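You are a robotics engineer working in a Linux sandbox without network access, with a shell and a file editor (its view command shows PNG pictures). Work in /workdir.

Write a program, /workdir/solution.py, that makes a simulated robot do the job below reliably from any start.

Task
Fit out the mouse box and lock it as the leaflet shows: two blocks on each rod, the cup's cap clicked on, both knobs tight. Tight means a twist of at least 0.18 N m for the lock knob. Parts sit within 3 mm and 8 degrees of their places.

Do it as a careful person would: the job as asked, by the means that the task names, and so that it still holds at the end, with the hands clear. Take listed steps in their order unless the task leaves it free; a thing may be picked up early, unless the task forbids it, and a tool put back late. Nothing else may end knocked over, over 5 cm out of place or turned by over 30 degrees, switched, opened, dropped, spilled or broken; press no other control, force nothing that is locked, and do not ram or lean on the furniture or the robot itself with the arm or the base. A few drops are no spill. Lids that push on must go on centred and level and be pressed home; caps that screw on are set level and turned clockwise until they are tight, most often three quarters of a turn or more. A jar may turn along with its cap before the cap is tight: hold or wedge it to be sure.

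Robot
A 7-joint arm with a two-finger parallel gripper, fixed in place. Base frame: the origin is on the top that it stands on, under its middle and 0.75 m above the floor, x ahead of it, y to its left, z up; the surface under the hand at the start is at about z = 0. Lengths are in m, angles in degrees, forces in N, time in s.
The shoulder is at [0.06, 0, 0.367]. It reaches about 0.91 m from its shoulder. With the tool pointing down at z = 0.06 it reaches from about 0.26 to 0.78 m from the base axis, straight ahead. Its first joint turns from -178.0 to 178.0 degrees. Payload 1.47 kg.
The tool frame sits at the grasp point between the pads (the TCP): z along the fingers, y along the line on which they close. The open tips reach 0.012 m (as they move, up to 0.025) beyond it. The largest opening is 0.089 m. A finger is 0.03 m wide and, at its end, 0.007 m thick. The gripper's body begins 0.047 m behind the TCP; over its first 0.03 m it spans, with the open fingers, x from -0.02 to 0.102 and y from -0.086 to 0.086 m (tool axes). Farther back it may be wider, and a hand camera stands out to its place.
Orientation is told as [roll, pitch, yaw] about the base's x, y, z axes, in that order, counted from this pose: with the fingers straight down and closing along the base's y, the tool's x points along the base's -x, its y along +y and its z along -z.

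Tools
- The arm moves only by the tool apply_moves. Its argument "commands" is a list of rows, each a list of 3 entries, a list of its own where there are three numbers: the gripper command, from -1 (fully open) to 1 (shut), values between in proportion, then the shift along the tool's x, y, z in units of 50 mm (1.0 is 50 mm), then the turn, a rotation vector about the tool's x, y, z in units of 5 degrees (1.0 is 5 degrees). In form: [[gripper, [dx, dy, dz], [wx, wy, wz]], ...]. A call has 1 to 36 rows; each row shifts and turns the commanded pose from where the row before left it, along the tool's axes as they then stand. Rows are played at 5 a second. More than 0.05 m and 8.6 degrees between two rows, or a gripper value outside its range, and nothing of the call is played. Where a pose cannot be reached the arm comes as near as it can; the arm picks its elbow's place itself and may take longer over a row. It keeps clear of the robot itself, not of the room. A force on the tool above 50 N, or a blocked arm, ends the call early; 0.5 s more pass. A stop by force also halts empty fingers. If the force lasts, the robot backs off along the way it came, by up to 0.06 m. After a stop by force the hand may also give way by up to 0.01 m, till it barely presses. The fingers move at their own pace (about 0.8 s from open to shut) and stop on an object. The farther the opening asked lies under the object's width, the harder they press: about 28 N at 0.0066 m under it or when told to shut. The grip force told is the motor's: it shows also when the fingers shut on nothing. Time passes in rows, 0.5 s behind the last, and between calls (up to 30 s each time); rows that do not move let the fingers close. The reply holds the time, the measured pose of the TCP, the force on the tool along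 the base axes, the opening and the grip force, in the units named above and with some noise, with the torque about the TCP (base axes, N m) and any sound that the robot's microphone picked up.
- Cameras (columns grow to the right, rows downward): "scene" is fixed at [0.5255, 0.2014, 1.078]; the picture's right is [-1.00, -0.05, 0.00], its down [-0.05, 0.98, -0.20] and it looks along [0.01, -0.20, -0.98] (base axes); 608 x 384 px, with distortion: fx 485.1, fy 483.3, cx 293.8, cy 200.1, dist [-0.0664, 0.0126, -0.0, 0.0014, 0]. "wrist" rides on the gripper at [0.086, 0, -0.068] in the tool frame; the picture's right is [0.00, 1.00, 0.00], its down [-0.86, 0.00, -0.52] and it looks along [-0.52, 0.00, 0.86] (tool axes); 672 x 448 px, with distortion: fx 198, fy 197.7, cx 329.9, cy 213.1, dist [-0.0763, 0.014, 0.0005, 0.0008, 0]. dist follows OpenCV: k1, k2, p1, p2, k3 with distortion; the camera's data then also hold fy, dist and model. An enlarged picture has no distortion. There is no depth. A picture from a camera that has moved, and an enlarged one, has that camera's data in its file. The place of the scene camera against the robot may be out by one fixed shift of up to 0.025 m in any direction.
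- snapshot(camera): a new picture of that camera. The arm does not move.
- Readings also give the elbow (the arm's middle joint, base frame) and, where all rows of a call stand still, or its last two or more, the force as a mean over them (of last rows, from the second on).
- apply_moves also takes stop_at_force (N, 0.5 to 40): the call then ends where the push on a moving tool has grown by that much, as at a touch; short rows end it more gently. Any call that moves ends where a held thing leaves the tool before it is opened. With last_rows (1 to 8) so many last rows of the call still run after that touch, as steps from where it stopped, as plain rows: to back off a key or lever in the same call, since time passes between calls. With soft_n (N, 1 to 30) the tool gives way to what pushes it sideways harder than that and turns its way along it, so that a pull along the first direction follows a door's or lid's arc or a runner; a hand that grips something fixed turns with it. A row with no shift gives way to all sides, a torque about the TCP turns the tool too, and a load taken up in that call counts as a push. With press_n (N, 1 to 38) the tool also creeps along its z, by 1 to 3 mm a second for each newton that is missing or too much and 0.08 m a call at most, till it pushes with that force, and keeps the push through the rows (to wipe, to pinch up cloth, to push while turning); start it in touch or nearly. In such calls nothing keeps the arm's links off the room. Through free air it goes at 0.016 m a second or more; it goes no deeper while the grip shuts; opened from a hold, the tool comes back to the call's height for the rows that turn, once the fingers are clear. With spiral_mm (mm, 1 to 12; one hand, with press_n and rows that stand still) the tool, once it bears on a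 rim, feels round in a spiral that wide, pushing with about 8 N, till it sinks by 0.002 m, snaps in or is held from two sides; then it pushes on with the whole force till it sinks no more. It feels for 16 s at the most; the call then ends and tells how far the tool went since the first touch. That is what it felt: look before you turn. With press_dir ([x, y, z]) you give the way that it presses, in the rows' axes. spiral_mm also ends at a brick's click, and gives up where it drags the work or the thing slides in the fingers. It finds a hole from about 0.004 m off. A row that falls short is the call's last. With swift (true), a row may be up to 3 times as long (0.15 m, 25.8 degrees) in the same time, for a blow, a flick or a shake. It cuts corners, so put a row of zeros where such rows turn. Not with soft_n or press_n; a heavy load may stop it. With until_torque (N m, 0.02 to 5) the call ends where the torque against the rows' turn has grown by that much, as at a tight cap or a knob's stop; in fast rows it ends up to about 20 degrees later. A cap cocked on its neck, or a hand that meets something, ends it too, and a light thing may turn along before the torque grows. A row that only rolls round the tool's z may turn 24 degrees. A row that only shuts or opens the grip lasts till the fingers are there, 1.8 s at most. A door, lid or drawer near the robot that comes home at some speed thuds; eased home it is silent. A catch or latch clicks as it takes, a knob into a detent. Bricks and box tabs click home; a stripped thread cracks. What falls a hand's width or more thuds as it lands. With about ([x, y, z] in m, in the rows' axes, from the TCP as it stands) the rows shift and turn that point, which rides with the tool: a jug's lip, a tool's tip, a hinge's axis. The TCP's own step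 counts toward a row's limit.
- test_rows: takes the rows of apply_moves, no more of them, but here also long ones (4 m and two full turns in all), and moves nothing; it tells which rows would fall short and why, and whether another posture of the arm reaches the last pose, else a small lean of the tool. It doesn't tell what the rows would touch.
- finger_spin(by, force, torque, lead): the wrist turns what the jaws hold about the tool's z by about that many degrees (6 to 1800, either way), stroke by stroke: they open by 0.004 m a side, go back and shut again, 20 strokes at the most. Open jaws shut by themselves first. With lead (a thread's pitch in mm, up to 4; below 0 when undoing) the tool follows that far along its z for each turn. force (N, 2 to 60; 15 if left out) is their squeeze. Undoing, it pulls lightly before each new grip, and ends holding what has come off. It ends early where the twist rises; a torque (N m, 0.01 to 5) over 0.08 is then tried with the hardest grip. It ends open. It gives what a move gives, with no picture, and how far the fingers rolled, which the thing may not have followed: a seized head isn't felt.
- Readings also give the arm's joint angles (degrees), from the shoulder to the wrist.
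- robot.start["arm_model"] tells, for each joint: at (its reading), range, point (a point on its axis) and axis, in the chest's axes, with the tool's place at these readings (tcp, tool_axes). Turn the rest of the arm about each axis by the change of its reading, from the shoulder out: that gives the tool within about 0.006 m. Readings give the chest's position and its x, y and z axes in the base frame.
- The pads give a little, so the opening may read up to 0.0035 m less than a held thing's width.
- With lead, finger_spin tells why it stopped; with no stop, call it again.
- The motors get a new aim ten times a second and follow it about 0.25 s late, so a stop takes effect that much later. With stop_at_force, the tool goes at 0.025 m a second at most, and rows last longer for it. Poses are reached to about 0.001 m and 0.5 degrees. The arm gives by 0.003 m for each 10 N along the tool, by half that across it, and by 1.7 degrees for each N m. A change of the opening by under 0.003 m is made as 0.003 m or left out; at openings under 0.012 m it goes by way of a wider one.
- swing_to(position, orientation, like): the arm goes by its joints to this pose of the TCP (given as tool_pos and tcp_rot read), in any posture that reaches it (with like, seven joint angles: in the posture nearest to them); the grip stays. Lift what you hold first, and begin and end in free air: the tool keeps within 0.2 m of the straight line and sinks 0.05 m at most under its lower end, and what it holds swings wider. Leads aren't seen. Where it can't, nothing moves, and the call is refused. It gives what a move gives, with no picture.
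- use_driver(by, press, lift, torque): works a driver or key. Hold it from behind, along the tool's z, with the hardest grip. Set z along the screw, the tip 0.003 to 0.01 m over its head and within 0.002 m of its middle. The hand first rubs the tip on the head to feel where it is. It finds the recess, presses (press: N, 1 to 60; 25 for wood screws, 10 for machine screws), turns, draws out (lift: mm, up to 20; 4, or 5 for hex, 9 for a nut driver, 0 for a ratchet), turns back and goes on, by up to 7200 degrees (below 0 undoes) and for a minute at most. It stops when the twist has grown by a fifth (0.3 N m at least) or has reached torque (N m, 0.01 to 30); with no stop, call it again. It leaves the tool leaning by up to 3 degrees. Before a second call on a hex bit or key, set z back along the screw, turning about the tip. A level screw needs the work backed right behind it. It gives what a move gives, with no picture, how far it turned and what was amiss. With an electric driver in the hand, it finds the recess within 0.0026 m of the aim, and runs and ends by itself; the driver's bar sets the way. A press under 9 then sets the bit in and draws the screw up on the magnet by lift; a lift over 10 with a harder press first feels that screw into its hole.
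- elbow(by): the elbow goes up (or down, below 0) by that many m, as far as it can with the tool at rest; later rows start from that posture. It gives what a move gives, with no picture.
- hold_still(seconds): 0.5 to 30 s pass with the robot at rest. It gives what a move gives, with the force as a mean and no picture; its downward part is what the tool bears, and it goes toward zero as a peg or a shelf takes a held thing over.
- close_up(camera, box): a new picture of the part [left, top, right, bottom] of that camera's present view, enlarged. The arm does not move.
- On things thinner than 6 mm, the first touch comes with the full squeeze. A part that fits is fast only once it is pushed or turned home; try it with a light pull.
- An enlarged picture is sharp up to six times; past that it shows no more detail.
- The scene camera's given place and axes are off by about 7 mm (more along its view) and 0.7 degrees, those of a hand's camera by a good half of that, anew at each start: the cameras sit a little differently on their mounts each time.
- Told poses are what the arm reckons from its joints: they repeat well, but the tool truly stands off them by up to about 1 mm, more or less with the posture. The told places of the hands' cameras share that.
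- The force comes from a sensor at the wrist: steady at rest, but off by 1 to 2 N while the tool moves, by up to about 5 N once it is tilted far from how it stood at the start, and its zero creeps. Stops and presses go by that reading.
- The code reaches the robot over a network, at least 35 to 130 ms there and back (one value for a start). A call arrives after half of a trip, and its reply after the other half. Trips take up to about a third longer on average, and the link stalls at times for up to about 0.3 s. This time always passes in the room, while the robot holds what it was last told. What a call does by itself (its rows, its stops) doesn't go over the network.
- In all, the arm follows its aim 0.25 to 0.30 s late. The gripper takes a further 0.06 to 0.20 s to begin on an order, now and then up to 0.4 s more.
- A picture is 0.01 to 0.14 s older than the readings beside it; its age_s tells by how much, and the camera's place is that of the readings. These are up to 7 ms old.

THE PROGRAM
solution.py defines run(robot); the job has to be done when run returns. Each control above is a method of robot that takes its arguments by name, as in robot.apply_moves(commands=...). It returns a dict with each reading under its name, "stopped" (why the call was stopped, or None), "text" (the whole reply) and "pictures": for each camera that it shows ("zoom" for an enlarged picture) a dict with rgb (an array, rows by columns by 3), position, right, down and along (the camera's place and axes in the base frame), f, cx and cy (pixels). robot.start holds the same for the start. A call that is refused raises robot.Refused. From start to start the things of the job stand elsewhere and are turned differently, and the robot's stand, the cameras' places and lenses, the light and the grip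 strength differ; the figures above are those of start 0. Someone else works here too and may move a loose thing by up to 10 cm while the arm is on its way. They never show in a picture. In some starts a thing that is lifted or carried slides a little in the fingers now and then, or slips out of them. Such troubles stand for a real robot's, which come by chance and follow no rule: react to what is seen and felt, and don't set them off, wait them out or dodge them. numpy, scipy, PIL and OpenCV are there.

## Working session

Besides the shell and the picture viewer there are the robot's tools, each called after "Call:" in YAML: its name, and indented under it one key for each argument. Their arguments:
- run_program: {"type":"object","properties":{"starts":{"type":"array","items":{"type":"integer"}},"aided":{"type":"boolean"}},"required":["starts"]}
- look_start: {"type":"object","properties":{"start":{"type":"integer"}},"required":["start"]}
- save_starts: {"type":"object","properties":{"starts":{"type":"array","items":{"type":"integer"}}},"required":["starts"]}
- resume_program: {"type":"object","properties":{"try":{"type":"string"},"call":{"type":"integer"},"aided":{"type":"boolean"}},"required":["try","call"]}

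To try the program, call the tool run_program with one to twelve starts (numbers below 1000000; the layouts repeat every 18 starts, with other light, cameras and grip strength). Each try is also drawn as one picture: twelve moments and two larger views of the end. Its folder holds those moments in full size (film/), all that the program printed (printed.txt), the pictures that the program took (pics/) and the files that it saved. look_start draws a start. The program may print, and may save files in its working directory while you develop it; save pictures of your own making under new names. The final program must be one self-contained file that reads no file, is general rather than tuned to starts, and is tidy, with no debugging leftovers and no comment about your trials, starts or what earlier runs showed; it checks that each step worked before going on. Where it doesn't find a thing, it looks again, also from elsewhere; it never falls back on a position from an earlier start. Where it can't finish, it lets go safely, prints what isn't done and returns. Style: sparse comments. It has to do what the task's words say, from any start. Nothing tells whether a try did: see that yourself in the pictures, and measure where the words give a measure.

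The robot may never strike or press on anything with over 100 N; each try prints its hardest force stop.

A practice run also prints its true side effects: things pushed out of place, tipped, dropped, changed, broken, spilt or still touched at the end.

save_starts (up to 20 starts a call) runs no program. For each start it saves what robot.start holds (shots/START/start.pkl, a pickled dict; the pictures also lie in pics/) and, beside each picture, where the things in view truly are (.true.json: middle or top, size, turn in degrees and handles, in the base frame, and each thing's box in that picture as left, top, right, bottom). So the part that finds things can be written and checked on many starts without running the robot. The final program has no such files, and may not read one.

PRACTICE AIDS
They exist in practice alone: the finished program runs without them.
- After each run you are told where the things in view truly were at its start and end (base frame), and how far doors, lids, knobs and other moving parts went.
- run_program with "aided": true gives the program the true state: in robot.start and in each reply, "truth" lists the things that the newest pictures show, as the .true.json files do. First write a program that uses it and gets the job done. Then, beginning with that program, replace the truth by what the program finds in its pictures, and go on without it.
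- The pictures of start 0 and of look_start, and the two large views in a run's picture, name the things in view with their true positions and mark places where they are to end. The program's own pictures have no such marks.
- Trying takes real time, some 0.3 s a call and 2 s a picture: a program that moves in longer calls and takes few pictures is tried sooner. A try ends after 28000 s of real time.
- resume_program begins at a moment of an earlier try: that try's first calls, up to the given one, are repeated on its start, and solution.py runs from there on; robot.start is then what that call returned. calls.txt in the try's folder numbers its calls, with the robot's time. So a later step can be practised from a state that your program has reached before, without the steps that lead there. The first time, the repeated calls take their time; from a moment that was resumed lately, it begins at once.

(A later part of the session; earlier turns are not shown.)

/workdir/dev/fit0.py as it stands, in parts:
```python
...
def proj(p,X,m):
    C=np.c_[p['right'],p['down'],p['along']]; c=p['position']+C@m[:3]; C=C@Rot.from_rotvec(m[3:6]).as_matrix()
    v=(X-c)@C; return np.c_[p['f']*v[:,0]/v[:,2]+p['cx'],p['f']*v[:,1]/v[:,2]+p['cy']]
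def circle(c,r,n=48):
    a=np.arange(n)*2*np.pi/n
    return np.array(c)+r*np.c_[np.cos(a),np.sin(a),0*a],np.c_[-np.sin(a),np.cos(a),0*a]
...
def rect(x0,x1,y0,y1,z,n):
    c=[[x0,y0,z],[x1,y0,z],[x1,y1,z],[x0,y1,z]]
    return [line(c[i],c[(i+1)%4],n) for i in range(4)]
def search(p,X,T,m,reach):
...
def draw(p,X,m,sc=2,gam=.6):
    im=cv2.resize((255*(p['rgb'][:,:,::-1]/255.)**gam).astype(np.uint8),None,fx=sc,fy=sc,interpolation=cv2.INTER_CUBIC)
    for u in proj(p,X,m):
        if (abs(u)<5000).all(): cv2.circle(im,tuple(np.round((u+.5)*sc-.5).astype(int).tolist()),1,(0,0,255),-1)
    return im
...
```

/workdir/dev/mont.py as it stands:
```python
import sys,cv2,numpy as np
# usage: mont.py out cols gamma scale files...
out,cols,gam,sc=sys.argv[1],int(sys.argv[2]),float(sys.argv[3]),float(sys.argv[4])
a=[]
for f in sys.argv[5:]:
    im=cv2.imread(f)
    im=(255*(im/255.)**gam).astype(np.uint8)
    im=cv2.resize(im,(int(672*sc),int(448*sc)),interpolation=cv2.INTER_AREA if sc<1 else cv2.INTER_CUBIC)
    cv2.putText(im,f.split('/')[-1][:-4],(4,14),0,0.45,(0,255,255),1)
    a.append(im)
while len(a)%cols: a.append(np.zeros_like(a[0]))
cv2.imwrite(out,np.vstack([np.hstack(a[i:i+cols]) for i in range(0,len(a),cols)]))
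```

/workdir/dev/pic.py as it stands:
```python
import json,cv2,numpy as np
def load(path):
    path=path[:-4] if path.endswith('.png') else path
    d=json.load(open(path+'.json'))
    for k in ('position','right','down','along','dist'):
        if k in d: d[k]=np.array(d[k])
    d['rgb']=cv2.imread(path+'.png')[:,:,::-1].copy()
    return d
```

View /workdir/dev/out/a.png

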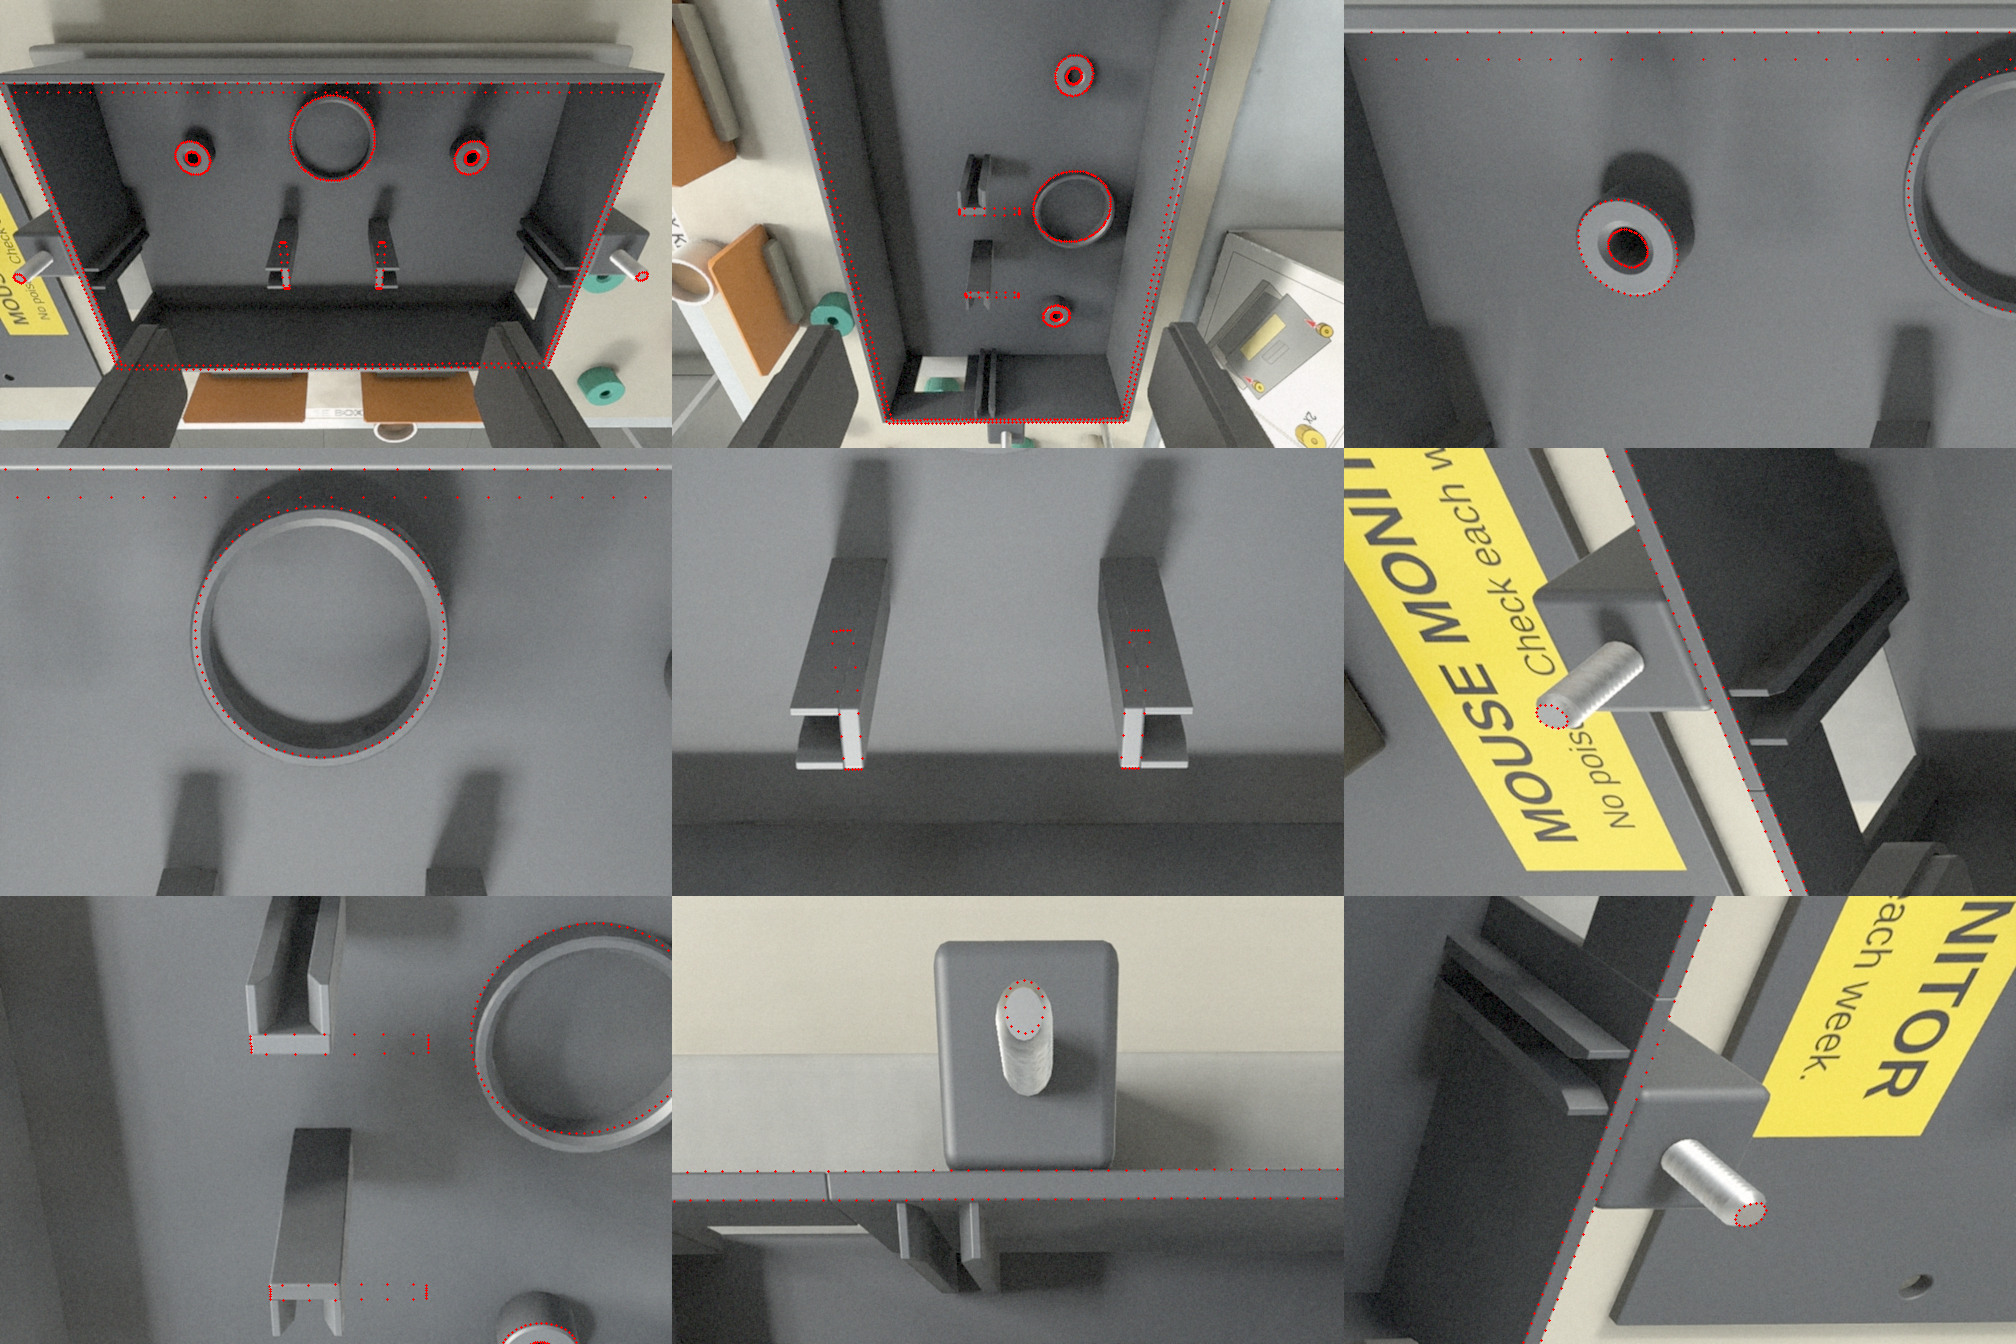

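```bash
cd /workdir; cat > dev/base.py <<'E'
import numpy as np, time, pickle
from scipy.spatial.transform import Rotation as Rot
R0=np.diag([-1.,1,-1])
def rot(rpy): return Rot.from_euler('xyz',rpy,degrees=True).as_matrix()@R0
def rpy(R): return Rot.from_matrix(R@R0).as_euler('xyz',degrees=True)
def rv(v): return Rot.from_rotvec(np.radians(v)).as_matrix()
class Arm:
    def __init__(s,robot):
        s.r=robot; s.last=robot.start; s.g=-1; s.sync()
        if s.last['finger_gap']<0.085: s.g=1-2*s.last['finger_gap']/0.0889 if s.last['finger_force']<3 else 1
    def pose(s): return np.array(s.last['tool_pos']),rot(s.last['tcp_rot'])
    def sync(s): s.p,s.R=s.pose()
    def rows(s,p1,R1,step=0.045,ang=8):
        p,R=s.p,s.R
        w=Rot.from_matrix(R.T@R1).as_rotvec()
        n=int(max(1,np.ceil(np.linalg.norm(p1-p)/step),np.ceil(np.degrees(np.linalg.norm(w))/ang)))
        out=[];d=(np.array(p1)-p)/n
        for i in range(n):
            out.append([s.g,(R.T@d/0.05).tolist(),(np.degrees(w)/n/5).tolist()])
            R=R@Rot.from_rotvec(w/n).as_matrix()
        return out
    def show(s,tag):
        l=s.last
        ex=[x for x in l['text'].split('\n') if x.split(':')[0] not in ('clock','tool_pos','tcp_rot','contact_force','torque','finger_gap','finger_force','joint angles','elbow','chest position','chest axes',"joints allow a turn about the tool's z of")]
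        print(tag,'->',l['tool_pos'],l['tcp_rot'],'F',l['contact_force'],'T',l['torque'],'gap',l['finger_gap'],l['finger_force'],'t',l['clock'],l['stopped'] or '',ex or '')
    def go(s,p1,e=None,step=0.045,**k):
        R1=s.R if e is None else rot(e) if np.ndim(e)==1 else e
        p1=np.array(p1,float)
        rows=s.rows(p1,R1,step)
        s.last=s.r.apply_moves(commands=rows,**k)
        s.p,s.R=p1,R1
        if s.last['stopped'] or 'press_n' in k or np.linalg.norm(s.pose()[0]-p1)>0.004: s.sync()
        s.show('go %s'%np.round(p1,4))
        return s.last
    def grip(s,gap):
        s.g=float(np.clip(1-2*gap/0.0889,-1,1))
        s.last=s.r.apply_moves(commands=[[s.g,[0,0,0],[0,0,0]]]); s.show('grip %g'%gap)
    def still(s,t=.5): s.last=s.r.hold_still(seconds=t)
    def swing(s,p,e,**k):
        s.last=s.r.swing_to(position=list(map(float,p)),orientation=list(map(float,e)),**k)
        s.p,s.R=np.array(p,float),rot(e); s.show('swing')
    def cam(s):
        p,R=s.pose()
        C=R@np.array([[0,1,0],[-.856,0,-.517],[-.517,0,.856]]).T
        return p+R@[0.086,0,-0.068],C
    def zoom(s,X,half):
        c,C=s.cam(); v=C.T@(np.array(X)-c); w=s.W
        x,y=v[:2]/v[2]; r2=x*x+y*y; k=1+w['dist'][0]*r2+w['dist'][1]*r2*r2
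        u,vv=w['f']*x*k+w['cx'],w['f']*y*k+w['cy']
        h=max(half*w['f']/v[2],448/12)
        b=[max(0,u-1.5*h),max(0,vv-h),min(672,u+1.5*h),min(448,vv+h)]
        return s.r.close_up(camera='wrist',box=[int(round(q)) for q in b])['pictures']['zoom']
    W=dict(f=198,cx=330,cy=213,dist=[-.076,.014])
E
cat dev/base.py > solution.py; cat >> solution.py <<'E'
def run(robot):
    a=Arm(robot); a.W=robot.start['pictures']['wrist']
    a.swing([0.5,-0.05,0.3],[0,0,180])
    B=np.array([0.565,-0.135,0])
    for yaw,tilt,p in ((90,0,[0,.08,.23]),(90,0,[0,.06,.14]),(90,30,[0,.0,.16]),(180,0,[-.06,0,.25]),(180,25,[0,0,.16]),(180,0,[-.1,0,.14]),(-90,0,[0,-.04,.24]),(-90,0,[0,-.05,.14]),(-90,30,[0,0,.16]),(-90,-20,[0,0,.17]),(-30,0,[.05,0,.2])):
        a.go(B+p,rot([0,0,yaw])@rv([0,tilt,0])); a.still()
        a.zoom(B+[0,0,.06],0.095)
        for X,h in (([.06,-.02,.06],.045),([-.06,-.02,.06],.045)):
            a.zoom(B+X,h)
E
```

```text
(no output)
```

Call:
run_program:
  starts: [7]

```text
start 7: the program ran to its end; ended at 39 s after 56 calls; force stops 0; side effects: none; picture: runs/007_start7/film.png
truly, at the start (base frame, m): baffle middle [0.627, 0.015, 0.03], turned 180.0 degrees; bait rod middle [0.38, -0.21, 0.029], turned 180.0 degrees; bait block middle [0.396, -0.083, 0.013], turned 129.0 degrees; bait block middle [0.478, -0.019, 0.013], turned 79.0 degrees; baffle middle [0.503, 0.015, 0.03], turned 180.0 degrees; bait rod middle [0.325, -0.21, 0.029], turned 180.0 degrees; bait block middle [0.318, -0.145, 0.013], turned 180.0 degrees; bait block middle [0.355, 0.028, 0.013], turned -128.0 degrees; lure cup middle [0.517, 0.056, 0.018], turned -52.0 degrees; box lid middle [0.82, -0.1, 0.017], turned -90.0 degrees; lock knob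 middle [0.25, -0.132, 0.014], turned -168.0 degrees; lock knob middle [0.255, -0.083, 0.014], turned 180.0 degrees; vented cap middle [0.295, -0.027, 0.01], turned -86.0 degrees; mouse box kit board middle [0.565, -0.09, 0.01], turned 180.0 degrees; mouse box middle [0.565, -0.135, 0.051], turned 180.0 degrees
truly, at the end (base frame, m): baffle middle [0.627, 0.015, 0.03], turned 180.0 degrees; bait rod middle [0.38, -0.21, 0.029], turned 180.0 degrees; bait block middle [0.396, -0.083, 0.013], turned 129.0 degrees; bait block middle [0.478, -0.019, 0.013], turned 79.0 degrees; baffle middle [0.503, 0.015, 0.03], turned 180.0 degrees; bait block middle [0.318, -0.145, 0.013], turned 180.0 degrees; bait block middle [0.355, 0.028, 0.013], turned -128.0 degrees; lure cup middle [0.517, 0.056, 0.018], turned -52.0 degrees; box lid middle [0.82, -0.1, 0.017], turned -90.0 degrees; lock knob middle [0.25, -0.132, 0.014], turned -168.0 degrees; lock knob middle [0.255, -0.083, 0.014], turned 180.0 degrees; vented cap middle [0.295, -0.027, 0.01], turned -86.0 degrees; mouse box middle [0.565, -0.135, 0.051], turned 180.0 degrees; mouse box kit board middle [0.565, -0.09, 0.01], turned 180.0 degrees; blue cold water paddle middle [0.648, -0.45, 0.2], turned to -0.0 degrees (shut 0.0, open 20.0); red hot water paddle middle [0.75, -0.454, 0.2], turned to -0.0 degrees (shut 0.0, open 20.0)
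truly, parts that move: blue cold water paddle turns from 0 (shut) to 20 (open) degrees: -0 at the start, -0 to -0 on the way, -0 at the end; red hot water paddle turns from 0 (shut) to 20 (open) degrees: -0 at the start, -0 to -0 on the way, -0 at the end
swing -> [0.5001, -0.0504, 0.3003] [-0.3, -0.1, 179.8] F [0.0, 0.1, -0.1] T [0.0, 0.0, 0.0] gap 0.0889 0.1 t 3.6  
go [ 0.565 -0.055  0.23 ] -> [0.565, -0.0557, 0.2307] [0.1, -0.1, 89.7] F [-0.3, -0.1, 0.0] T [0.02, -0.04, 0.0] gap 0.0889 0.0 t 6.6  
go [ 0.565 -0.075  0.14 ] -> [0.5651, -0.0752, 0.14] [0.1, -0.1, 89.8] F [0.2, 0.0, 0.0] T [-0.01, 0.0, 0.0] gap 0.0889 0.0 t 9.1  
go [ 0.565 -0.135  0.16 ] -> [0.5643, -0.1355, 0.1605] [0.1, 29.6, 90.0] F [0.3, 0.0, -0.3] T [-0.02, 0.04, -0.03] gap 0.0889 0.0 t 11.8  
go [ 0.505 -0.135  0.25 ] -> [0.5049, -0.135, 0.2504] [0.1, 0.1, 179.9] F [0.1, 0.1, -0.2] T [-0.02, 0.0, 0.0] gap 0.0889 0.1 t 16.2  
go [ 0.565 -0.135  0.16 ] -> [0.565, -0.1356, 0.1613] [0.1, 24.7, 179.8] F [0.6, 0.5, 0.0] T [-0.08, 0.07, -0.05] gap 0.0889 0.1 t 18.8  
go [ 0.465 -0.135  0.14 ] -> [0.4649, -0.1355, 0.141] [0.1, 0.1, 179.8] F [0.3, 0.4, 0.0] T [-0.06, 0.04, -0.01] gap 0.0889 0.0 t 21.5  
go [ 0.565 -0.175  0.24 ] -> [0.565, -0.175, 0.2402] [0.2, 0.1, -90.2] F [0.2, 0.2, -0.3] T [-0.04, 0.02, -0.01] gap 0.0889 0.0 t 25.8  
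go [ 0.565 -0.185  0.14 ] -> [0.5648, -0.1855, 0.1406] [0.2, 0.1, -90.2] F [0.1, 0.4, -0.1] T [-0.07, 0.0, 0.0] gap 0.0889 0.1 t 28.5  
go [ 0.565 -0.135  0.16 ] -> [0.565, -0.1347, 0.1605] [0.1, 29.7, -90.0] F [-1.1, 0.5, -0.1] T [-0.06, -0.15, -0.08] gap 0.0889 0.0 t 31.2  
go [ 0.565 -0.135  0.17 ] -> [0.5646, -0.1348, 0.1698] [-0.1, -19.7, -90.2] F [0.3, -0.1, -0.4] T [0.0, 0.03, -0.02] gap 0.0889 0.0 t 34.5  
go [ 0.615 -0.135  0.2  ] -> [0.6146, -0.1347, 0.2003] [0.0, 0.0, -30.1] F [-0.1, 0.2, -0.1] T [-0.02, -0.01, 0.01] gap 0.0889 0.0 t 38.0
```

```bash
cd /workdir; cat > dev/fit1.py <<'E'
import sys; sys.path.insert(0,'dev')
from fit0 import *
from scipy.sparse import lil_matrix
G=dict(a=110.,b=66.,wt=2.5,zr=82.,sx=65,sy=-29,sz=43.5,s1=8,s2=4.7,ry=-35,rz=35,r1=20.5,px0=19,px1=22,py0=7,py1=17.5,pz=82,tx=120,tz=97,tr=2,bx=565,by=-135,th=0)
keys=list(G)
def model(x,lev):
    g=dict(zip(keys,x*1e-3)); globals().update({'_'+k:v for k,v in g.items()})
    L=rect(-_a,_a,-_b,_b,_zr,60)
    for s in (1,-1): L+=[circle([s*_sx,_sy,_sz],_s1)]
    if lev:
      L+=rect(-_a+_wt,_a-_wt,-_b+_wt,_b-_wt,_zr,40)
      for s in (1,-1):
        L+=[circle([s*_sx,_sy,_sz],_s2),circle([s*_tx,0,_tz],_tr,16)]
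        L+=rect(s*_px0,s*_px1,_py0,_py1,_pz,6)
      L+=[circle([0,_ry,_rz],_r1,90)]
    R=Rot.from_rotvec([0,0,_th]).as_matrix()
    return np.vstack([l[0] for l in L])@R.T+[_bx,_by,0],np.vstack([l[1] for l in L])@R.T
pics=[load(f) for f in sorted(glob.glob('runs/007_start7/pics/*zoom.png'))+sorted(glob.glob('runs/005_start7/pics/*zoom.png'))[:21]]
x=np.r_[1.82,1,-2.58,np.radians([-.64,.333,.115])*1e3,list(G.values())]
x0=x.copy()
for reach,lev in ((3,0),(3,0),(2,0),(2,0),(1.2,0),(1.2,0),(1.2,1),(.8,1),(.8,1),(.5,1),(.5,1),(.4,1),(.4,1)):
    X,T=model(x[6:],lev); obs=[search(p,X,T,x[:6]*1e-3,max(2,reach*p['f']/170)) for p in pics]
    def res(x):
        X,_=model(x[6:],lev)
        return np.concatenate([((proj(p,X[ok],x[:6]*1e-3)-q[ok])*n[ok]).sum(1)*170/p['f']/(reach/4) for p,(q,n,ok) in zip(pics,obs)]+[(x-x0)/10])
    s=least_squares(res,x,loss='cauchy',max_nfev=15); x=s.x
    print(round(np.median(abs(s.fun))*reach/4,3),np.round(x[:6],2),{k:round(float(v),2) for k,v in zip(keys,x[6:])})
X,T=model(x[6:],1); np.save('dev/out/m7.npy',x[:6]*1e-3)
cv2.imwrite('dev/out/a.png',np.vstack([np.hstack([draw(pics[i],X,x[:6]*1e-3,1) for i in r]) for r in ((1,7,13),(22,25,33+4))]))
E
time python3 dev/fit1.py | sed -n '2p;6p;13p'
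```

```text
0.315 [ 2.3   1.52 -2.87 -7.33  2.76  6.66] {'a': 108.98, 'b': 67.22, 'wt': 2.5, 'zr': 82.5, 'sx': 64.88, 'sy': -29.61, 'sz': 43.4, 's1': 7.81, 's2': 4.7, 'ry': -35.0, 'rz': 35.0, 'r1': 20.5, 'px0': 19.0, 'px1': 22.0, 'py0': 7.0, 'py1': 17.5, 'pz': 82.0, 'tx': 120.0, 'tz': 97.0, 'tr': 2.0, 'bx': 563.96, 'by': -134.79, 'th': -2.67}
0.136 [ 2.41  1.6  -2.87 -6.8   2.58  6.16] {'a': 109.7, 'b': 67.35, 'wt': 2.5, 'zr': 81.82, 'sx': 64.89, 'sy': -29.56, 'sz': 43.43, 's1': 7.89, 's2': 4.7, 'ry': -35.0, 'rz': 35.0, 'r1': 20.5, 'px0': 19.0, 'px1': 22.0, 'py0': 7.0, 'py1': 17.5, 'pz': 82.0, 'tx': 120.0, 'tz': 97.0, 'tr': 2.0, 'bx': 564.03, 'by': -134.85, 'th': -2.51}
0.15 [ 2.47  1.51 -2.83 -6.91  2.2   6.23] {'a': 109.74, 'b': 67.42, 'wt': 2.87, 'zr': 81.61, 'sx': 64.95, 'sy': -29.65, 'sz': 42.9, 's1': 7.91, 's2': 3.03, 'ry': -35.32, 'rz': 33.2, 'r1': 20.41, 'px0': 19.1, 'px1': 22.01, 'py0': 6.94, 'py1': 17.59, 'pz': 80.7, 'tx': 120.11, 'tz': 97.56, 'tr': 2.01, 'bx': 564.04, 'by': -134.87, 'th': -2.85}
real	0m12.744s
user	0m21.395s
sys	0m0.273s
```

View /workdir/dev/out/a.png

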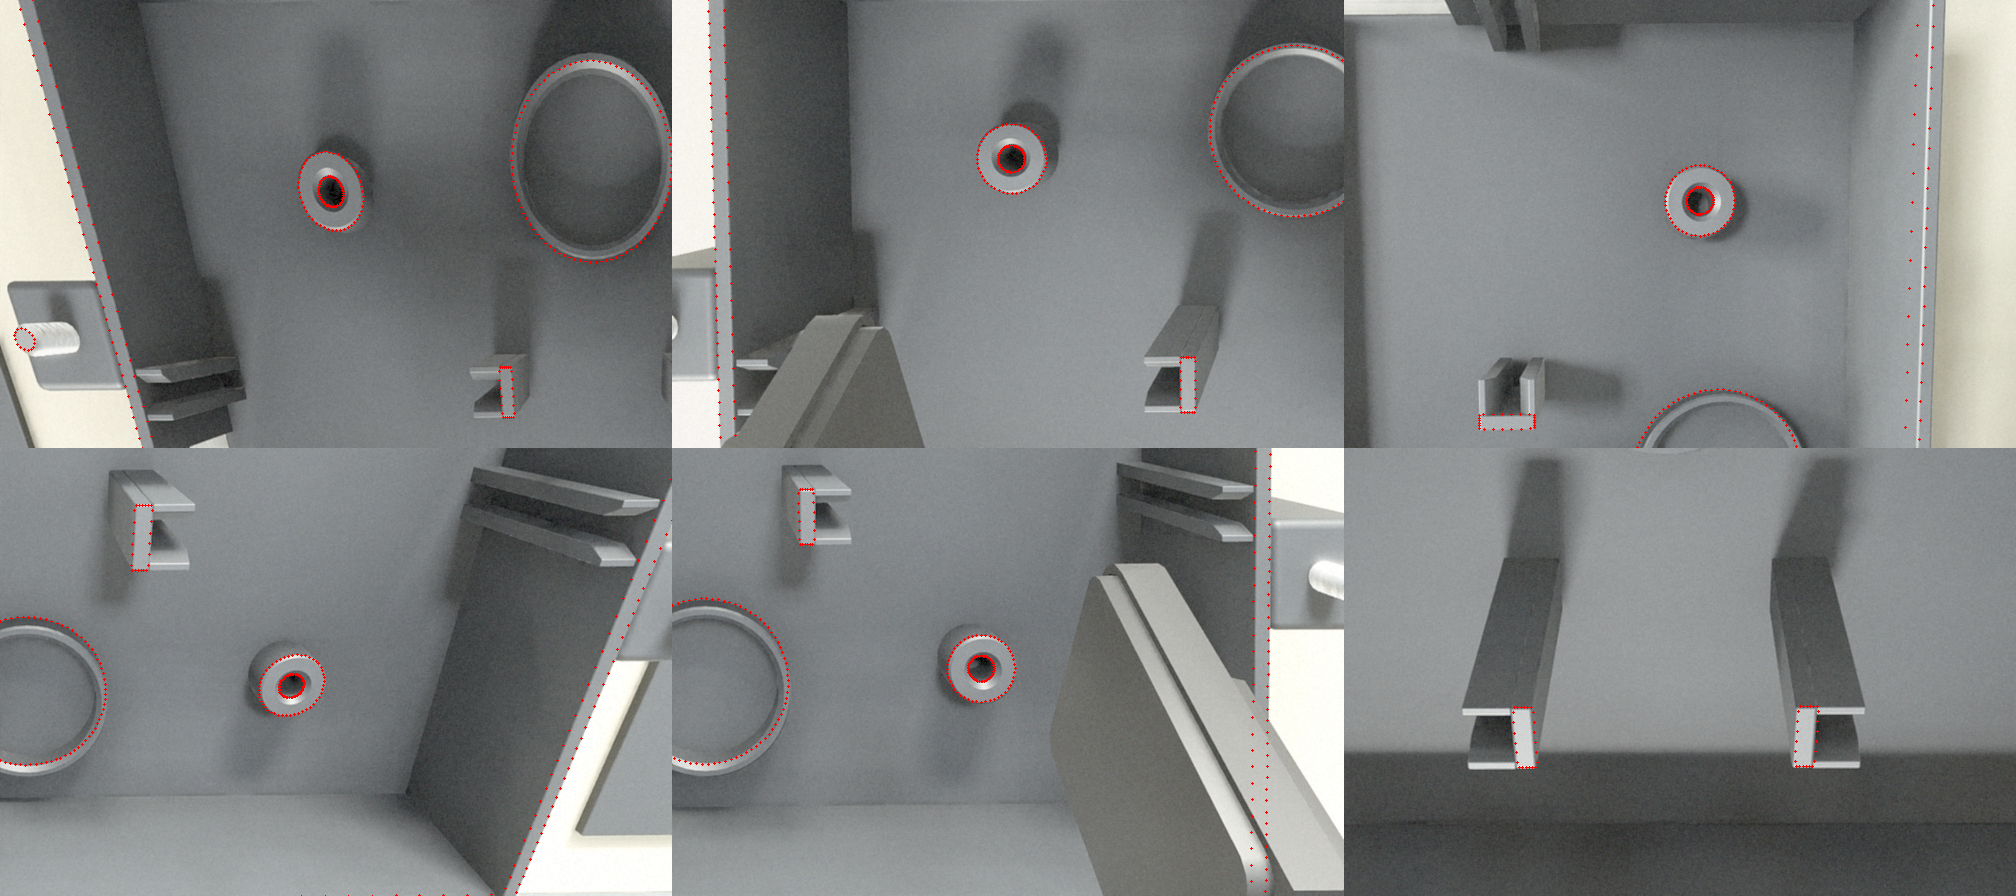

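```bash
cd /workdir; sed -i 's/b=66.,wt=2.5,zr=82.,sx=65,sy=-29,sz=43.5,s1=8,s2=4.7/b=70.,wt=2.8,zr=82.,sx=65,sy=-30,sz=43,s1=8,s2=4.9/; s/^x=np.r_\[1.82.*/x=np.r_[2.47,1.51,-2.83,-6.9,2.2,6.2,list(G.values())]/; s/bx=565,by=-135,th=0/bx=564,by=-135,th=-2.8/; s/(3,0),(3,0),(2,0),(2,0),(1.2,0),(1.2,0),(1.2,1),/(1,0),(1,0),(1,0),/' dev/fit1.py; python3 dev/fit1.py | sed -n '1p;3p;9p'
cat > dev/rect.py <<'E'
import sys; sys.path.insert(0,'dev')
from fit0 import *
m=np.load('dev/out/m7.npy')
def tri(obs):
    ps=[(load('runs/005_start7/pics/%03d_zoom'%n),(u%604)/.9,(v%403)/.9) for n,u,v in obs]
    s=least_squares(lambda X:np.concatenate([proj(p,X[None],m)[0]-[u,v] for p,u,v in ps]),[.5,0,.02]); return s.x,s.fun
def atz(n,u,v,z,P='runs/005_start7/pics/%03d_zoom'):
    p=load(P%n); 
    s=least_squares(lambda X:proj(p,np.r_[X,z][None],m)[0]-[(u%604)/.9,(v%403)/.9],[p['position'][0],p['position'][1]]); return np.round(s.x*1000,1)
if __name__=='__main__':
    print('floor at post',[(z,atz(10,1352,100,z),atz(10,1644,100,z)) for z in (.027,.029,.031)])
    print('lid',[atz(126,u,v,.009) for u,v in ((1254,851),(1755,846),(1337,1115),(1687,1112),(1321,1009),(1692,1005),(1315,1009),(1327,1009))])
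    print('label',[atz(126,u,v,.009) for u,v in ((1397,1045),(1617,1042),(1408,1107),(1608,1104))])
    print('handle',[atz(126,u,v,.029) for u,v in ((1448,996),(1565,995),(1449,1020),(1564,1019))])
    print('baffle holder',[atz(39,u,v,.019) for u,v in ((147,135),(428,134),(149,157),(427,155))],atz(39,154,114,.005))
    print('baffle',[atz(39,u,v,z) for u,v,z in ((68,259,.054),(505,255,.054),(59,242,.051),(514,238,.051),(100,144,.005),(475,140,.005))])
    print('rod',atz(68,1505,134,.053),atz(68,1497,376,.053),[(z,atz(68,1451,51,z),atz(68,1536,51,z)) for z in (.015,.02)])
E
python3 dev/rect.py
```

```text
0.128 [ 2.47  1.71 -2.8  -6.44  2.28  6.23] {'a': 109.8, 'b': 69.69, 'wt': 2.8, 'zr': 81.65, 'sx': 64.86, 'sy': -29.48, 'sz': 43.52, 's1': 7.87, 's2': 4.9, 'ry': -35.0, 'rz': 35.0, 'r1': 20.5, 'px0': 19.0, 'px1': 22.0, 'py0': 7.0, 'py1': 17.5, 'pz': 82.0, 'tx': 120.0, 'tz': 97.0, 'tr': 2.0, 'bx': 564.02, 'by': -134.9, 'th': -2.85}
0.127 [ 2.47  1.68 -2.79 -6.53  2.29  6.28] {'a': 109.81, 'b': 69.69, 'wt': 2.8, 'zr': 81.6, 'sx': 64.85, 'sy': -29.48, 'sz': 43.52, 's1': 7.88, 's2': 4.9, 'ry': -35.0, 'rz': 35.0, 'r1': 20.5, 'px0': 19.0, 'px1': 22.0, 'py0': 7.0, 'py1': 17.5, 'pz': 82.0, 'tx': 120.0, 'tz': 97.0, 'tr': 2.0, 'bx': 564.02, 'by': -134.9, 'th': -2.84}
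0.16 [ 2.45  1.44 -2.69 -7.04  2.47  6.12] {'a': 109.65, 'b': 69.8, 'wt': 2.52, 'zr': 81.46, 'sx': 64.91, 'sy': -29.62, 'sz': 42.88, 's1': 7.9, 's2': 3.03, 'ry': -35.25, 'rz': 33.19, 'r1': 20.38, 'px0': 19.08, 'px1': 22.01, 'py0': 6.94, 'py1': 17.58, 'pz': 80.61, 'tx': 120.07, 'tz': 97.47, 'tr': 2.03, 'bx': 564.04, 'by': -134.87, 'th': -2.79}
floor at post [(0.027, array([ 593.9, -125.3]), array([ 534.2, -125. ])), (0.029, array([ 593.6, -126.3]), array([ 534.5, -125.9])), (0.031, array([ 593.3, -127.3]), array([ 534.8, -126.9]))]
lid [array([891. ,  31.4]), array([ 890.4, -231.8]), array([750. ,  30.8]), array([ 749.1, -236.9]), array([819.5,  19.9]), array([ 819.2, -219.9]), array([819.6,  23.8]), array([819.5,  16.1])]
label [array([797.9, -24.9]), array([ 798.1, -175.1]), array([755.5, -24.6]), array([ 755.9, -175.5])]
handle [array([825.4, -66.3]), array([ 825.2, -134.3]), array([813.2, -65.5]), array([ 813. , -134.7])]
baffle holder [array([472.9,  23.6]), array([532. ,  23.3]), array([472.8,  18.6]), array([532.1,  18.5])] [472.4  22.6]
baffle [array([462.3,  14.2]), array([542.6,  14.3]), array([460.3,  16.1]), array([544.6,  16.2]), array([459.5,  15.5]), array([544.8,  15.7])]
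rod [ 379.  -209.3] [ 324.2 -209.4] [(0.015, array([ 378.8, -201. ]), array([ 378.5, -218.5])), (0.02, array([ 380.8, -200.9]), array([ 380.6, -217.9]))]
```

```bash
cd /workdir; cat > dev/proto.py <<'E'
def tip(gap): return 0.012+np.sqrt(0.055**2-(gap/2-0.009)**2)-0.042
def run(robot):
    a=Arm(robot); a.W=robot.start['pictures']['wrist']
    a.swing([0.5,-0.05,0.3],[0,0,180])
    th=-0.16; RB=rv([0,0,th]); B=np.array([0.564,-0.1349,0])
    def W(x,y,z=0): return B+RB@[x,y,z]
    def hand():
        p,R=a.pose(); a.zoom(p+R@[0,0,0.025],0.035)
    def pick(xy,yaw,ztip,w,clear=0.014):
        z=ztip+tip(w)
        a.g=1-2*(w+clear)/0.0889
        a.go([*xy[:2],0.17],[0,0,yaw+th])
        a.go([*xy[:2],z+0.05]); a.zoom([*xy[:2],0.025],0.035)
        a.go([*xy[:2],z],stop_at_force=8)
        a.grip(0); hand()
        a.go([*xy[:2],z+0.03],step=0.01); 
        a.go([*xy[:2],0.17])
        return z
    def place(xy,yaw,z,drop,w,f=8):
        a.go([*xy[:2],0.17],[0,0,yaw+th])
        a.go([*xy[:2],z+drop+0.006]); hand()
        a.go([*xy[:2],z-0.004],step=0.002,stop_at_force=f); hand()
        print('   short of goal by',a.last['tool_pos'][2]-z)
        a.grip(w+0.012)
        a.go([*xy[:2],0.17]); a.zoom([*xy[:2],0.06],0.05)
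    for s in (1,-1):
        z=pick(W(s*.062,.15),180,.036,.004)
        place(W(s*.0648,.012),180,z+.023,.052,.004)
    for s,x in ((1,-.185),(-1,-.24)):
        z=pick(W(x,-.075),-90,.036,.006)
        place(W(s*.065,-.03),-90,z+.023,.016,.006)
    for (x,y),s,k in (((.396,-.083),1,0),((.478,-.019),-1,0),((.318,-.145),1,1),((.355,.028),-1,1)):
        z=pick(W(x-.565,y+.135),-90,.009,.027)
        place(W(s*.065,-.03),-90,z+.037+.016*k,.036-.016*k,.027)
    z=pick(W(.517-.565,.056+.135),-90,.016,.034)
    place(W(0,-.035),-90,z+.023,.008,.034)
    z=pick(W(.295-.565,-.027+.135),-90,.007,.04)
    place(W(0,-.035),-90,z+.041,.01,.04,25)
E
cat dev/base.py dev/proto.py > solution.py
```

```text
(no output)
```

Call:
run_program:
  starts: [7]
  aided: true

```text
start 7: the program ran to its end; ended at 198 s after 161 calls; force stops 0; side effects: none; picture: runs/008_start7/film.png
truly, at the start (base frame, m): baffle middle [0.627, 0.015, 0.03], turned 180.0 degrees; bait rod middle [0.38, -0.21, 0.029], turned 180.0 degrees; bait block middle [0.396, -0.083, 0.013], turned 129.0 degrees; bait block middle [0.478, -0.019, 0.013], turned 79.0 degrees; baffle middle [0.503, 0.015, 0.03], turned 180.0 degrees; bait rod middle [0.325, -0.21, 0.029], turned 180.0 degrees; bait block middle [0.318, -0.145, 0.013], turned 180.0 degrees; bait block middle [0.355, 0.028, 0.013], turned -128.0 degrees; lure cup middle [0.517, 0.056, 0.018], turned -52.0 degrees; box lid middle [0.82, -0.1, 0.017], turned -90.0 degrees; lock knob middle [0.25, -0.132, 0.014], turned -168.0 degrees; lock knob middle [0.255, -0.083, 0.014], turned 180.0 degrees; vented cap middle [0.295, -0.027, 0.01], turned -86.0 degrees; mouse box kit board middle [0.565, -0.09, 0.01], turned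 180.0 degrees; mouse box middle [0.565, -0.135, 0.051], turned 180.0 degrees
truly, at the end (base frame, m): baffle middle [0.629, -0.123, 0.056], turned 180.0 degrees; bait rod middle [0.629, -0.166, 0.055], turned 179.0 degrees; bait block middle [0.63, -0.165, 0.051], turned 129.0 degrees; bait block middle [0.5, -0.165, 0.051], turned 80.0 degrees; baffle middle [0.5, -0.123, 0.056], turned 180.0 degrees; bait rod middle [0.5, -0.165, 0.055], turned -179.0 degrees; bait block middle [0.629, -0.166, 0.067], turned 180.0 degrees; bait block middle [0.499, -0.166, 0.067], turned -128.0 degrees; lure cup middle [0.564, -0.171, 0.044], turned -52.0 degrees; box lid middle [0.82, -0.1, 0.017], turned -90.0 degrees; lock knob middle [0.25, -0.132, 0.014], turned -168.0 degrees; lock knob middle [0.255, -0.083, 0.014], turned 180.0 degrees; vented cap middle [0.564, -0.171, 0.055], turned -87.0 degrees; mouse box middle [0.565, -0.135, 0.051], turned 180.0 degrees; mouse box kit board middle [0.565, -0.09, 0.01], turned 180.0 degrees; blue cold water paddle middle [0.648, -0.45, 0.2], turned to -0.0 degrees (shut 0.0, open 20.0)
truly, parts that move: blue cold water paddle turns from 0 (shut) to 20 (open) degrees: -0 at the start, -0 to -0 on the way, -0 at the end
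04, -0.1, 0.0] gap 0.0334 22.6 t 170.2  
go [ 0.5639 -0.1699  0.0594] -> [0.564, -0.1699, 0.0669] [-0.1, 0.2, -90.2] F [0.7, -0.1, 1.0] T [-0.04, -0.08, 0.0] gap 0.0334 23.0 t 172.6 stopped in row 9: the force on the tool changed by as much as was asked; the commanded pose now lies on the row's line, as far along as the tool got ["stopped in row 9: the force on the tool changed by as much as was asked; the commanded pose now lies on the row's line, as far along as the tool got"]
   short of goal by 0.0034849285583488376
grip 0.046 -> [0.5632, -0.1698, 0.067] [-0.1, 0.2, -90.2] F [-0.2, 0.2, 0.0] T [-0.04, -0.03, 0.0] gap 0.0456 0.0 t 173.9  ['mean force: [0.25, 0.01, 0.15]']
go [ 0.5639 -0.1699  0.17  ] -> [0.562, -0.1703, 0.1701] [-0.1, 0.2, -90.2] F [-0.2, 0.3, -0.1] T [-0.05, -0.04, 0.0] gap 0.0456 0.0 t 175.1  
go [ 0.2943 -0.0261  0.17  ] -> [0.2938, -0.0265, 0.1705] [-0.1, 0.2, -90.2] F [-0.1, 0.0, -0.2] T [0.0, -0.03, -0.01] gap 0.0536 0.1 t 177.9  
go [ 0.2943 -0.0261  0.0809] -> [0.2932, -0.0267, 0.0809] [-0.1, 0.0, -90.2] F [-0.3, 0.0, 0.0] T [-0.01, -0.07, 0.0] gap 0.0536 0.1 t 179.8  
go [ 0.2943 -0.0261  0.0309] -> [0.2932, -0.0262, 0.0307] [-0.1, 0.0, -90.2] F [-0.2, 0.1, 0.1] T [-0.01, -0.04, -0.01] gap 0.0536 0.0 t 182.5  
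grip 0 -> [0.2931, -0.0262, 0.031] [-0.1, 0.0, -90.2] F [-0.2, 0.1, 0.1] T [-0.02, -0.05, -0.01] gap 0.0395 22.7 t 184.6  ['mean force: [-0.23, 0.15, 0.23]']
go [ 0.2943 -0.0261  0.0609] -> [0.2927, -0.0268, 0.0607] [-0.1, 0.0, -90.2] F [-0.3, 0.1, 0.1] T [-0.02, -0.05, -0.01] gap 0.0395 23.0 t 185.9  
go [ 0.2943 -0.0261  0.17  ] -> [0.293, -0.0262, 0.1696] [-0.1, 0.1, -90.2] F [-0.4, 0.1, -0.3] T [-0.02, -0.06, 0.0] gap 0.0395 22.6 t 187.8  
go [ 0.5639 -0.1699  0.17  ] -> [0.5625, -0.1697, 0.1701] [-0.1, 0.0, -90.2] F [-0.6, 0.2, 0.0] T [-0.02, -0.09, -0.01] gap 0.0395 22.5 t 190.5  
go [ 0.5639 -0.1699  0.0879] -> [0.5631, -0.1692, 0.088] [-0.1, 0.0, -90.1] F [-0.1, 0.1, 0.1] T [-0.02, -0.04, -0.01] gap 0.0395 22.9 t 191.5  
go [ 0.5639 -0.1699  0.0679] -> [0.5641, -0.1699, 0.0751] [0.2, -0.1, -90.2] F [-2.7, 0.7, 13.1] T [-0.03, -0.02, 0.0] gap 0.0395 23.0 t 194.4  ['heard: snap']
   short of goal by 0.0032112256587700783
grip 0.052 -> [0.5643, -0.17, 0.075] [0.2, -0.2, -90.2] F [-0.3, 0.1, 0.0] T [-0.02, -0.06, 0.0] gap 0.0521 0.1 t 196.7  ['mean force: [-0.31, 0.14, 0.2]']
go [ 0.5639 -0.1699  0.17  ] -> [0.5619, -0.1698, 0.1628] [0.0, -0.1, -90.2] F [-0.4, 0.3, -0.4] T [-0.04, -0.06, 0.0] gap 0.0521 0.0 t 197.9
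```

```bash
cd /workdir; grep -B1 -E "short of" runs/008_start7/printed.txt | cut -c1-175; grep "grip 0 " runs/008_start7/printed.txt | cut -c1-130; P=runs/008_start7/pics; F=($(ls $P/*zoom.png)); echo ${#F[@]}; python3 dev/mont.py dev/out/a.png 5 0.7 0.58 ${F[@]:0:5} ${F[@]:10:5} ${F[@]:20:5} ${F[@]:40:10}
```

```text
go [ 0.6288 -0.1231  0.0796] -> [0.6296, -0.1234, 0.0874] [0.0, 0.0, 179.9] F [-0.2, 0.2, 0.4] T [-0.02, -0.01, 0.01] gap 0.0042 21.1 t 23.1 stopped in row 31: the force on th
   short of goal by 0.003847273212056579
--
go [ 0.4992 -0.1227  0.0796] -> [0.4986, -0.1229, 0.0871] [0.1, 0.0, 179.9] F [0.6, -1.3, 0.4] T [-0.07, 0.0, 0.05] gap 0.0042 20.6 t 43.1 stopped in row 30: the force on the 
   short of goal by 0.0035472732120565703
--
go [ 0.6289 -0.1651  0.0797] -> [0.6297, -0.1648, 0.086] [0.1, 0.2, -90.5] F [0.0, 0.5, 0.8] T [0.02, -0.02, 0.0] gap 0.0061 21.6 t 61.8 stopped in row 14: the force on the to
   short of goal by 0.002328252268653408
--
go [ 0.4989 -0.1647  0.0797] -> [0.4993, -0.1653, 0.0868] [0.1, 0.0, -90.1] F [0.7, 0.1, 0.9] T [-0.07, -0.06, 0.0] gap 0.0061 21.9 t 79.5 stopped in row 14: the force on the 
   short of goal by 0.003128252268653417
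--
go [ 0.6289 -0.1651  0.0668] -> [0.6302, -0.1648, 0.0789] [0.1, -0.1, -90.1] F [0.0, -0.1, 0.2] T [-0.02, -0.03, -0.01] gap 0.0277 22.8 t 98.6 stopped in row 22: the force on 
   short of goal by 0.008084400030648198
--
go [ 0.4989 -0.1647  0.0668] -> [0.499, -0.165, 0.0724] [-0.1, 0.1, -90.1] F [-0.2, 0.1, 0.3] T [-0.02, -0.04, 0.0] gap 0.0281 22.8 t 117.9 stopped in row 24: the force on the
   short of goal by 0.001584400030648206
--
go [ 0.6289 -0.1651  0.0828] -> [0.6283, -0.1653, 0.0876] [0.1, 0.0, -90.1] F [-0.1, 0.2, 0.2] T [-0.03, -0.04, 0.0] gap 0.027 23.2 t 136.9 stopped in row 16: the force on the
   short of goal by 0.0007844000306481969
--
go [ 0.4989 -0.1647  0.0828] -> [0.4997, -0.1647, 0.0877] [0.0, -0.4, -90.2] F [-0.2, -0.1, 0.5] T [0.01, -0.08, 0.0] gap 0.0277 22.4 t 156.0 stopped in row 16: the force on t
   short of goal by 0.0008844000306481997
--
go [ 0.5639 -0.1699  0.0594] -> [0.564, -0.1699, 0.0669] [-0.1, 0.2, -90.2] F [0.7, -0.1, 1.0] T [-0.04, -0.08, 0.0] gap 0.0334 23.0 t 172.6 stopped in row 9: the force on the
   short of goal by 0.0034849285583488376
--
go [ 0.5639 -0.1699  0.0679] -> [0.5641, -0.1699, 0.0751] [0.2, -0.1, -90.2] F [-2.7, 0.7, 13.1] T [-0.03, -0.02, 0.0] gap 0.0395 23.0 t 194.4  ['heard: snap']
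   short of goal by 0.0032112256587700783
grip 0 -> [0.6268, 0.0147, 0.0614] [0.0, 0.0, 179.9] F [-0.9, 0.1, 2.3] T [-0.02, 0.03, 0.01] gap 0.0042 20.6 t 11.8  ['mean force
grip 0 -> [0.5015, 0.0155, 0.0609] [0.1, 0.0, 179.9] F [-0.1, -1.3, 0.0] T [-0.08, 0.01, 0.03] gap 0.0042 20.8 t 31.9  ['mean forc
grip 0 -> [0.3787, -0.2084, 0.0608] [0.2, 0.2, -90.5] F [1.7, 0.4, -0.1] T [-0.01, -0.09, 0.0] gap 0.0061 22.3 t 53.1  ['mean forc
grip 0 -> [0.3238, -0.2108, 0.061] [0.1, 0.0, -90.1] F [1.1, 0.2, -0.1] T [-0.04, -0.04, -0.01] gap 0.0061 22.7 t 71.1  ['mean for
grip 0 -> [0.3945, -0.0827, 0.0411] [-0.1, 0.1, -90.1] F [0.4, 0.2, 0.4] T [-0.03, -0.03, 0.0] gap 0.0277 23.0 t 87.8  ['mean forc
grip 0 -> [0.4761, -0.0189, 0.0344] [-0.1, 0.0, -90.1] F [0.0, 0.0, 0.2] T [-0.01, -0.02, 0.0] gap 0.0281 23.2 t 107.5  ['mean for
grip 0 -> [0.3155, -0.1439, 0.0339] [0.1, 0.0, -90.1] F [-0.4, 0.1, 0.1] T [-0.02, -0.07, 0.0] gap 0.027 23.2 t 127.4  ['mean forc
grip 0 -> [0.3543, 0.0288, 0.0338] [-0.1, -0.4, -90.2] F [-0.4, 0.1, 0.5] T [-0.02, -0.09, 0.0] gap 0.0277 22.7 t 146.7  ['mean fo
grip 0 -> [0.5157, 0.0569, 0.041] [-0.1, 0.2, -90.2] F [-0.2, 0.2, 0.4] T [-0.03, -0.09, 0.0] gap 0.0334 23.1 t 164.8  ['mean forc
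grip 0 -> [0.2931, -0.0262, 0.031] [-0.1, 0.0, -90.2] F [-0.2, 0.1, 0.1] T [-0.02, -0.05, -0.01] gap 0.0395 22.7 t 184.6  ['mean f
50
```

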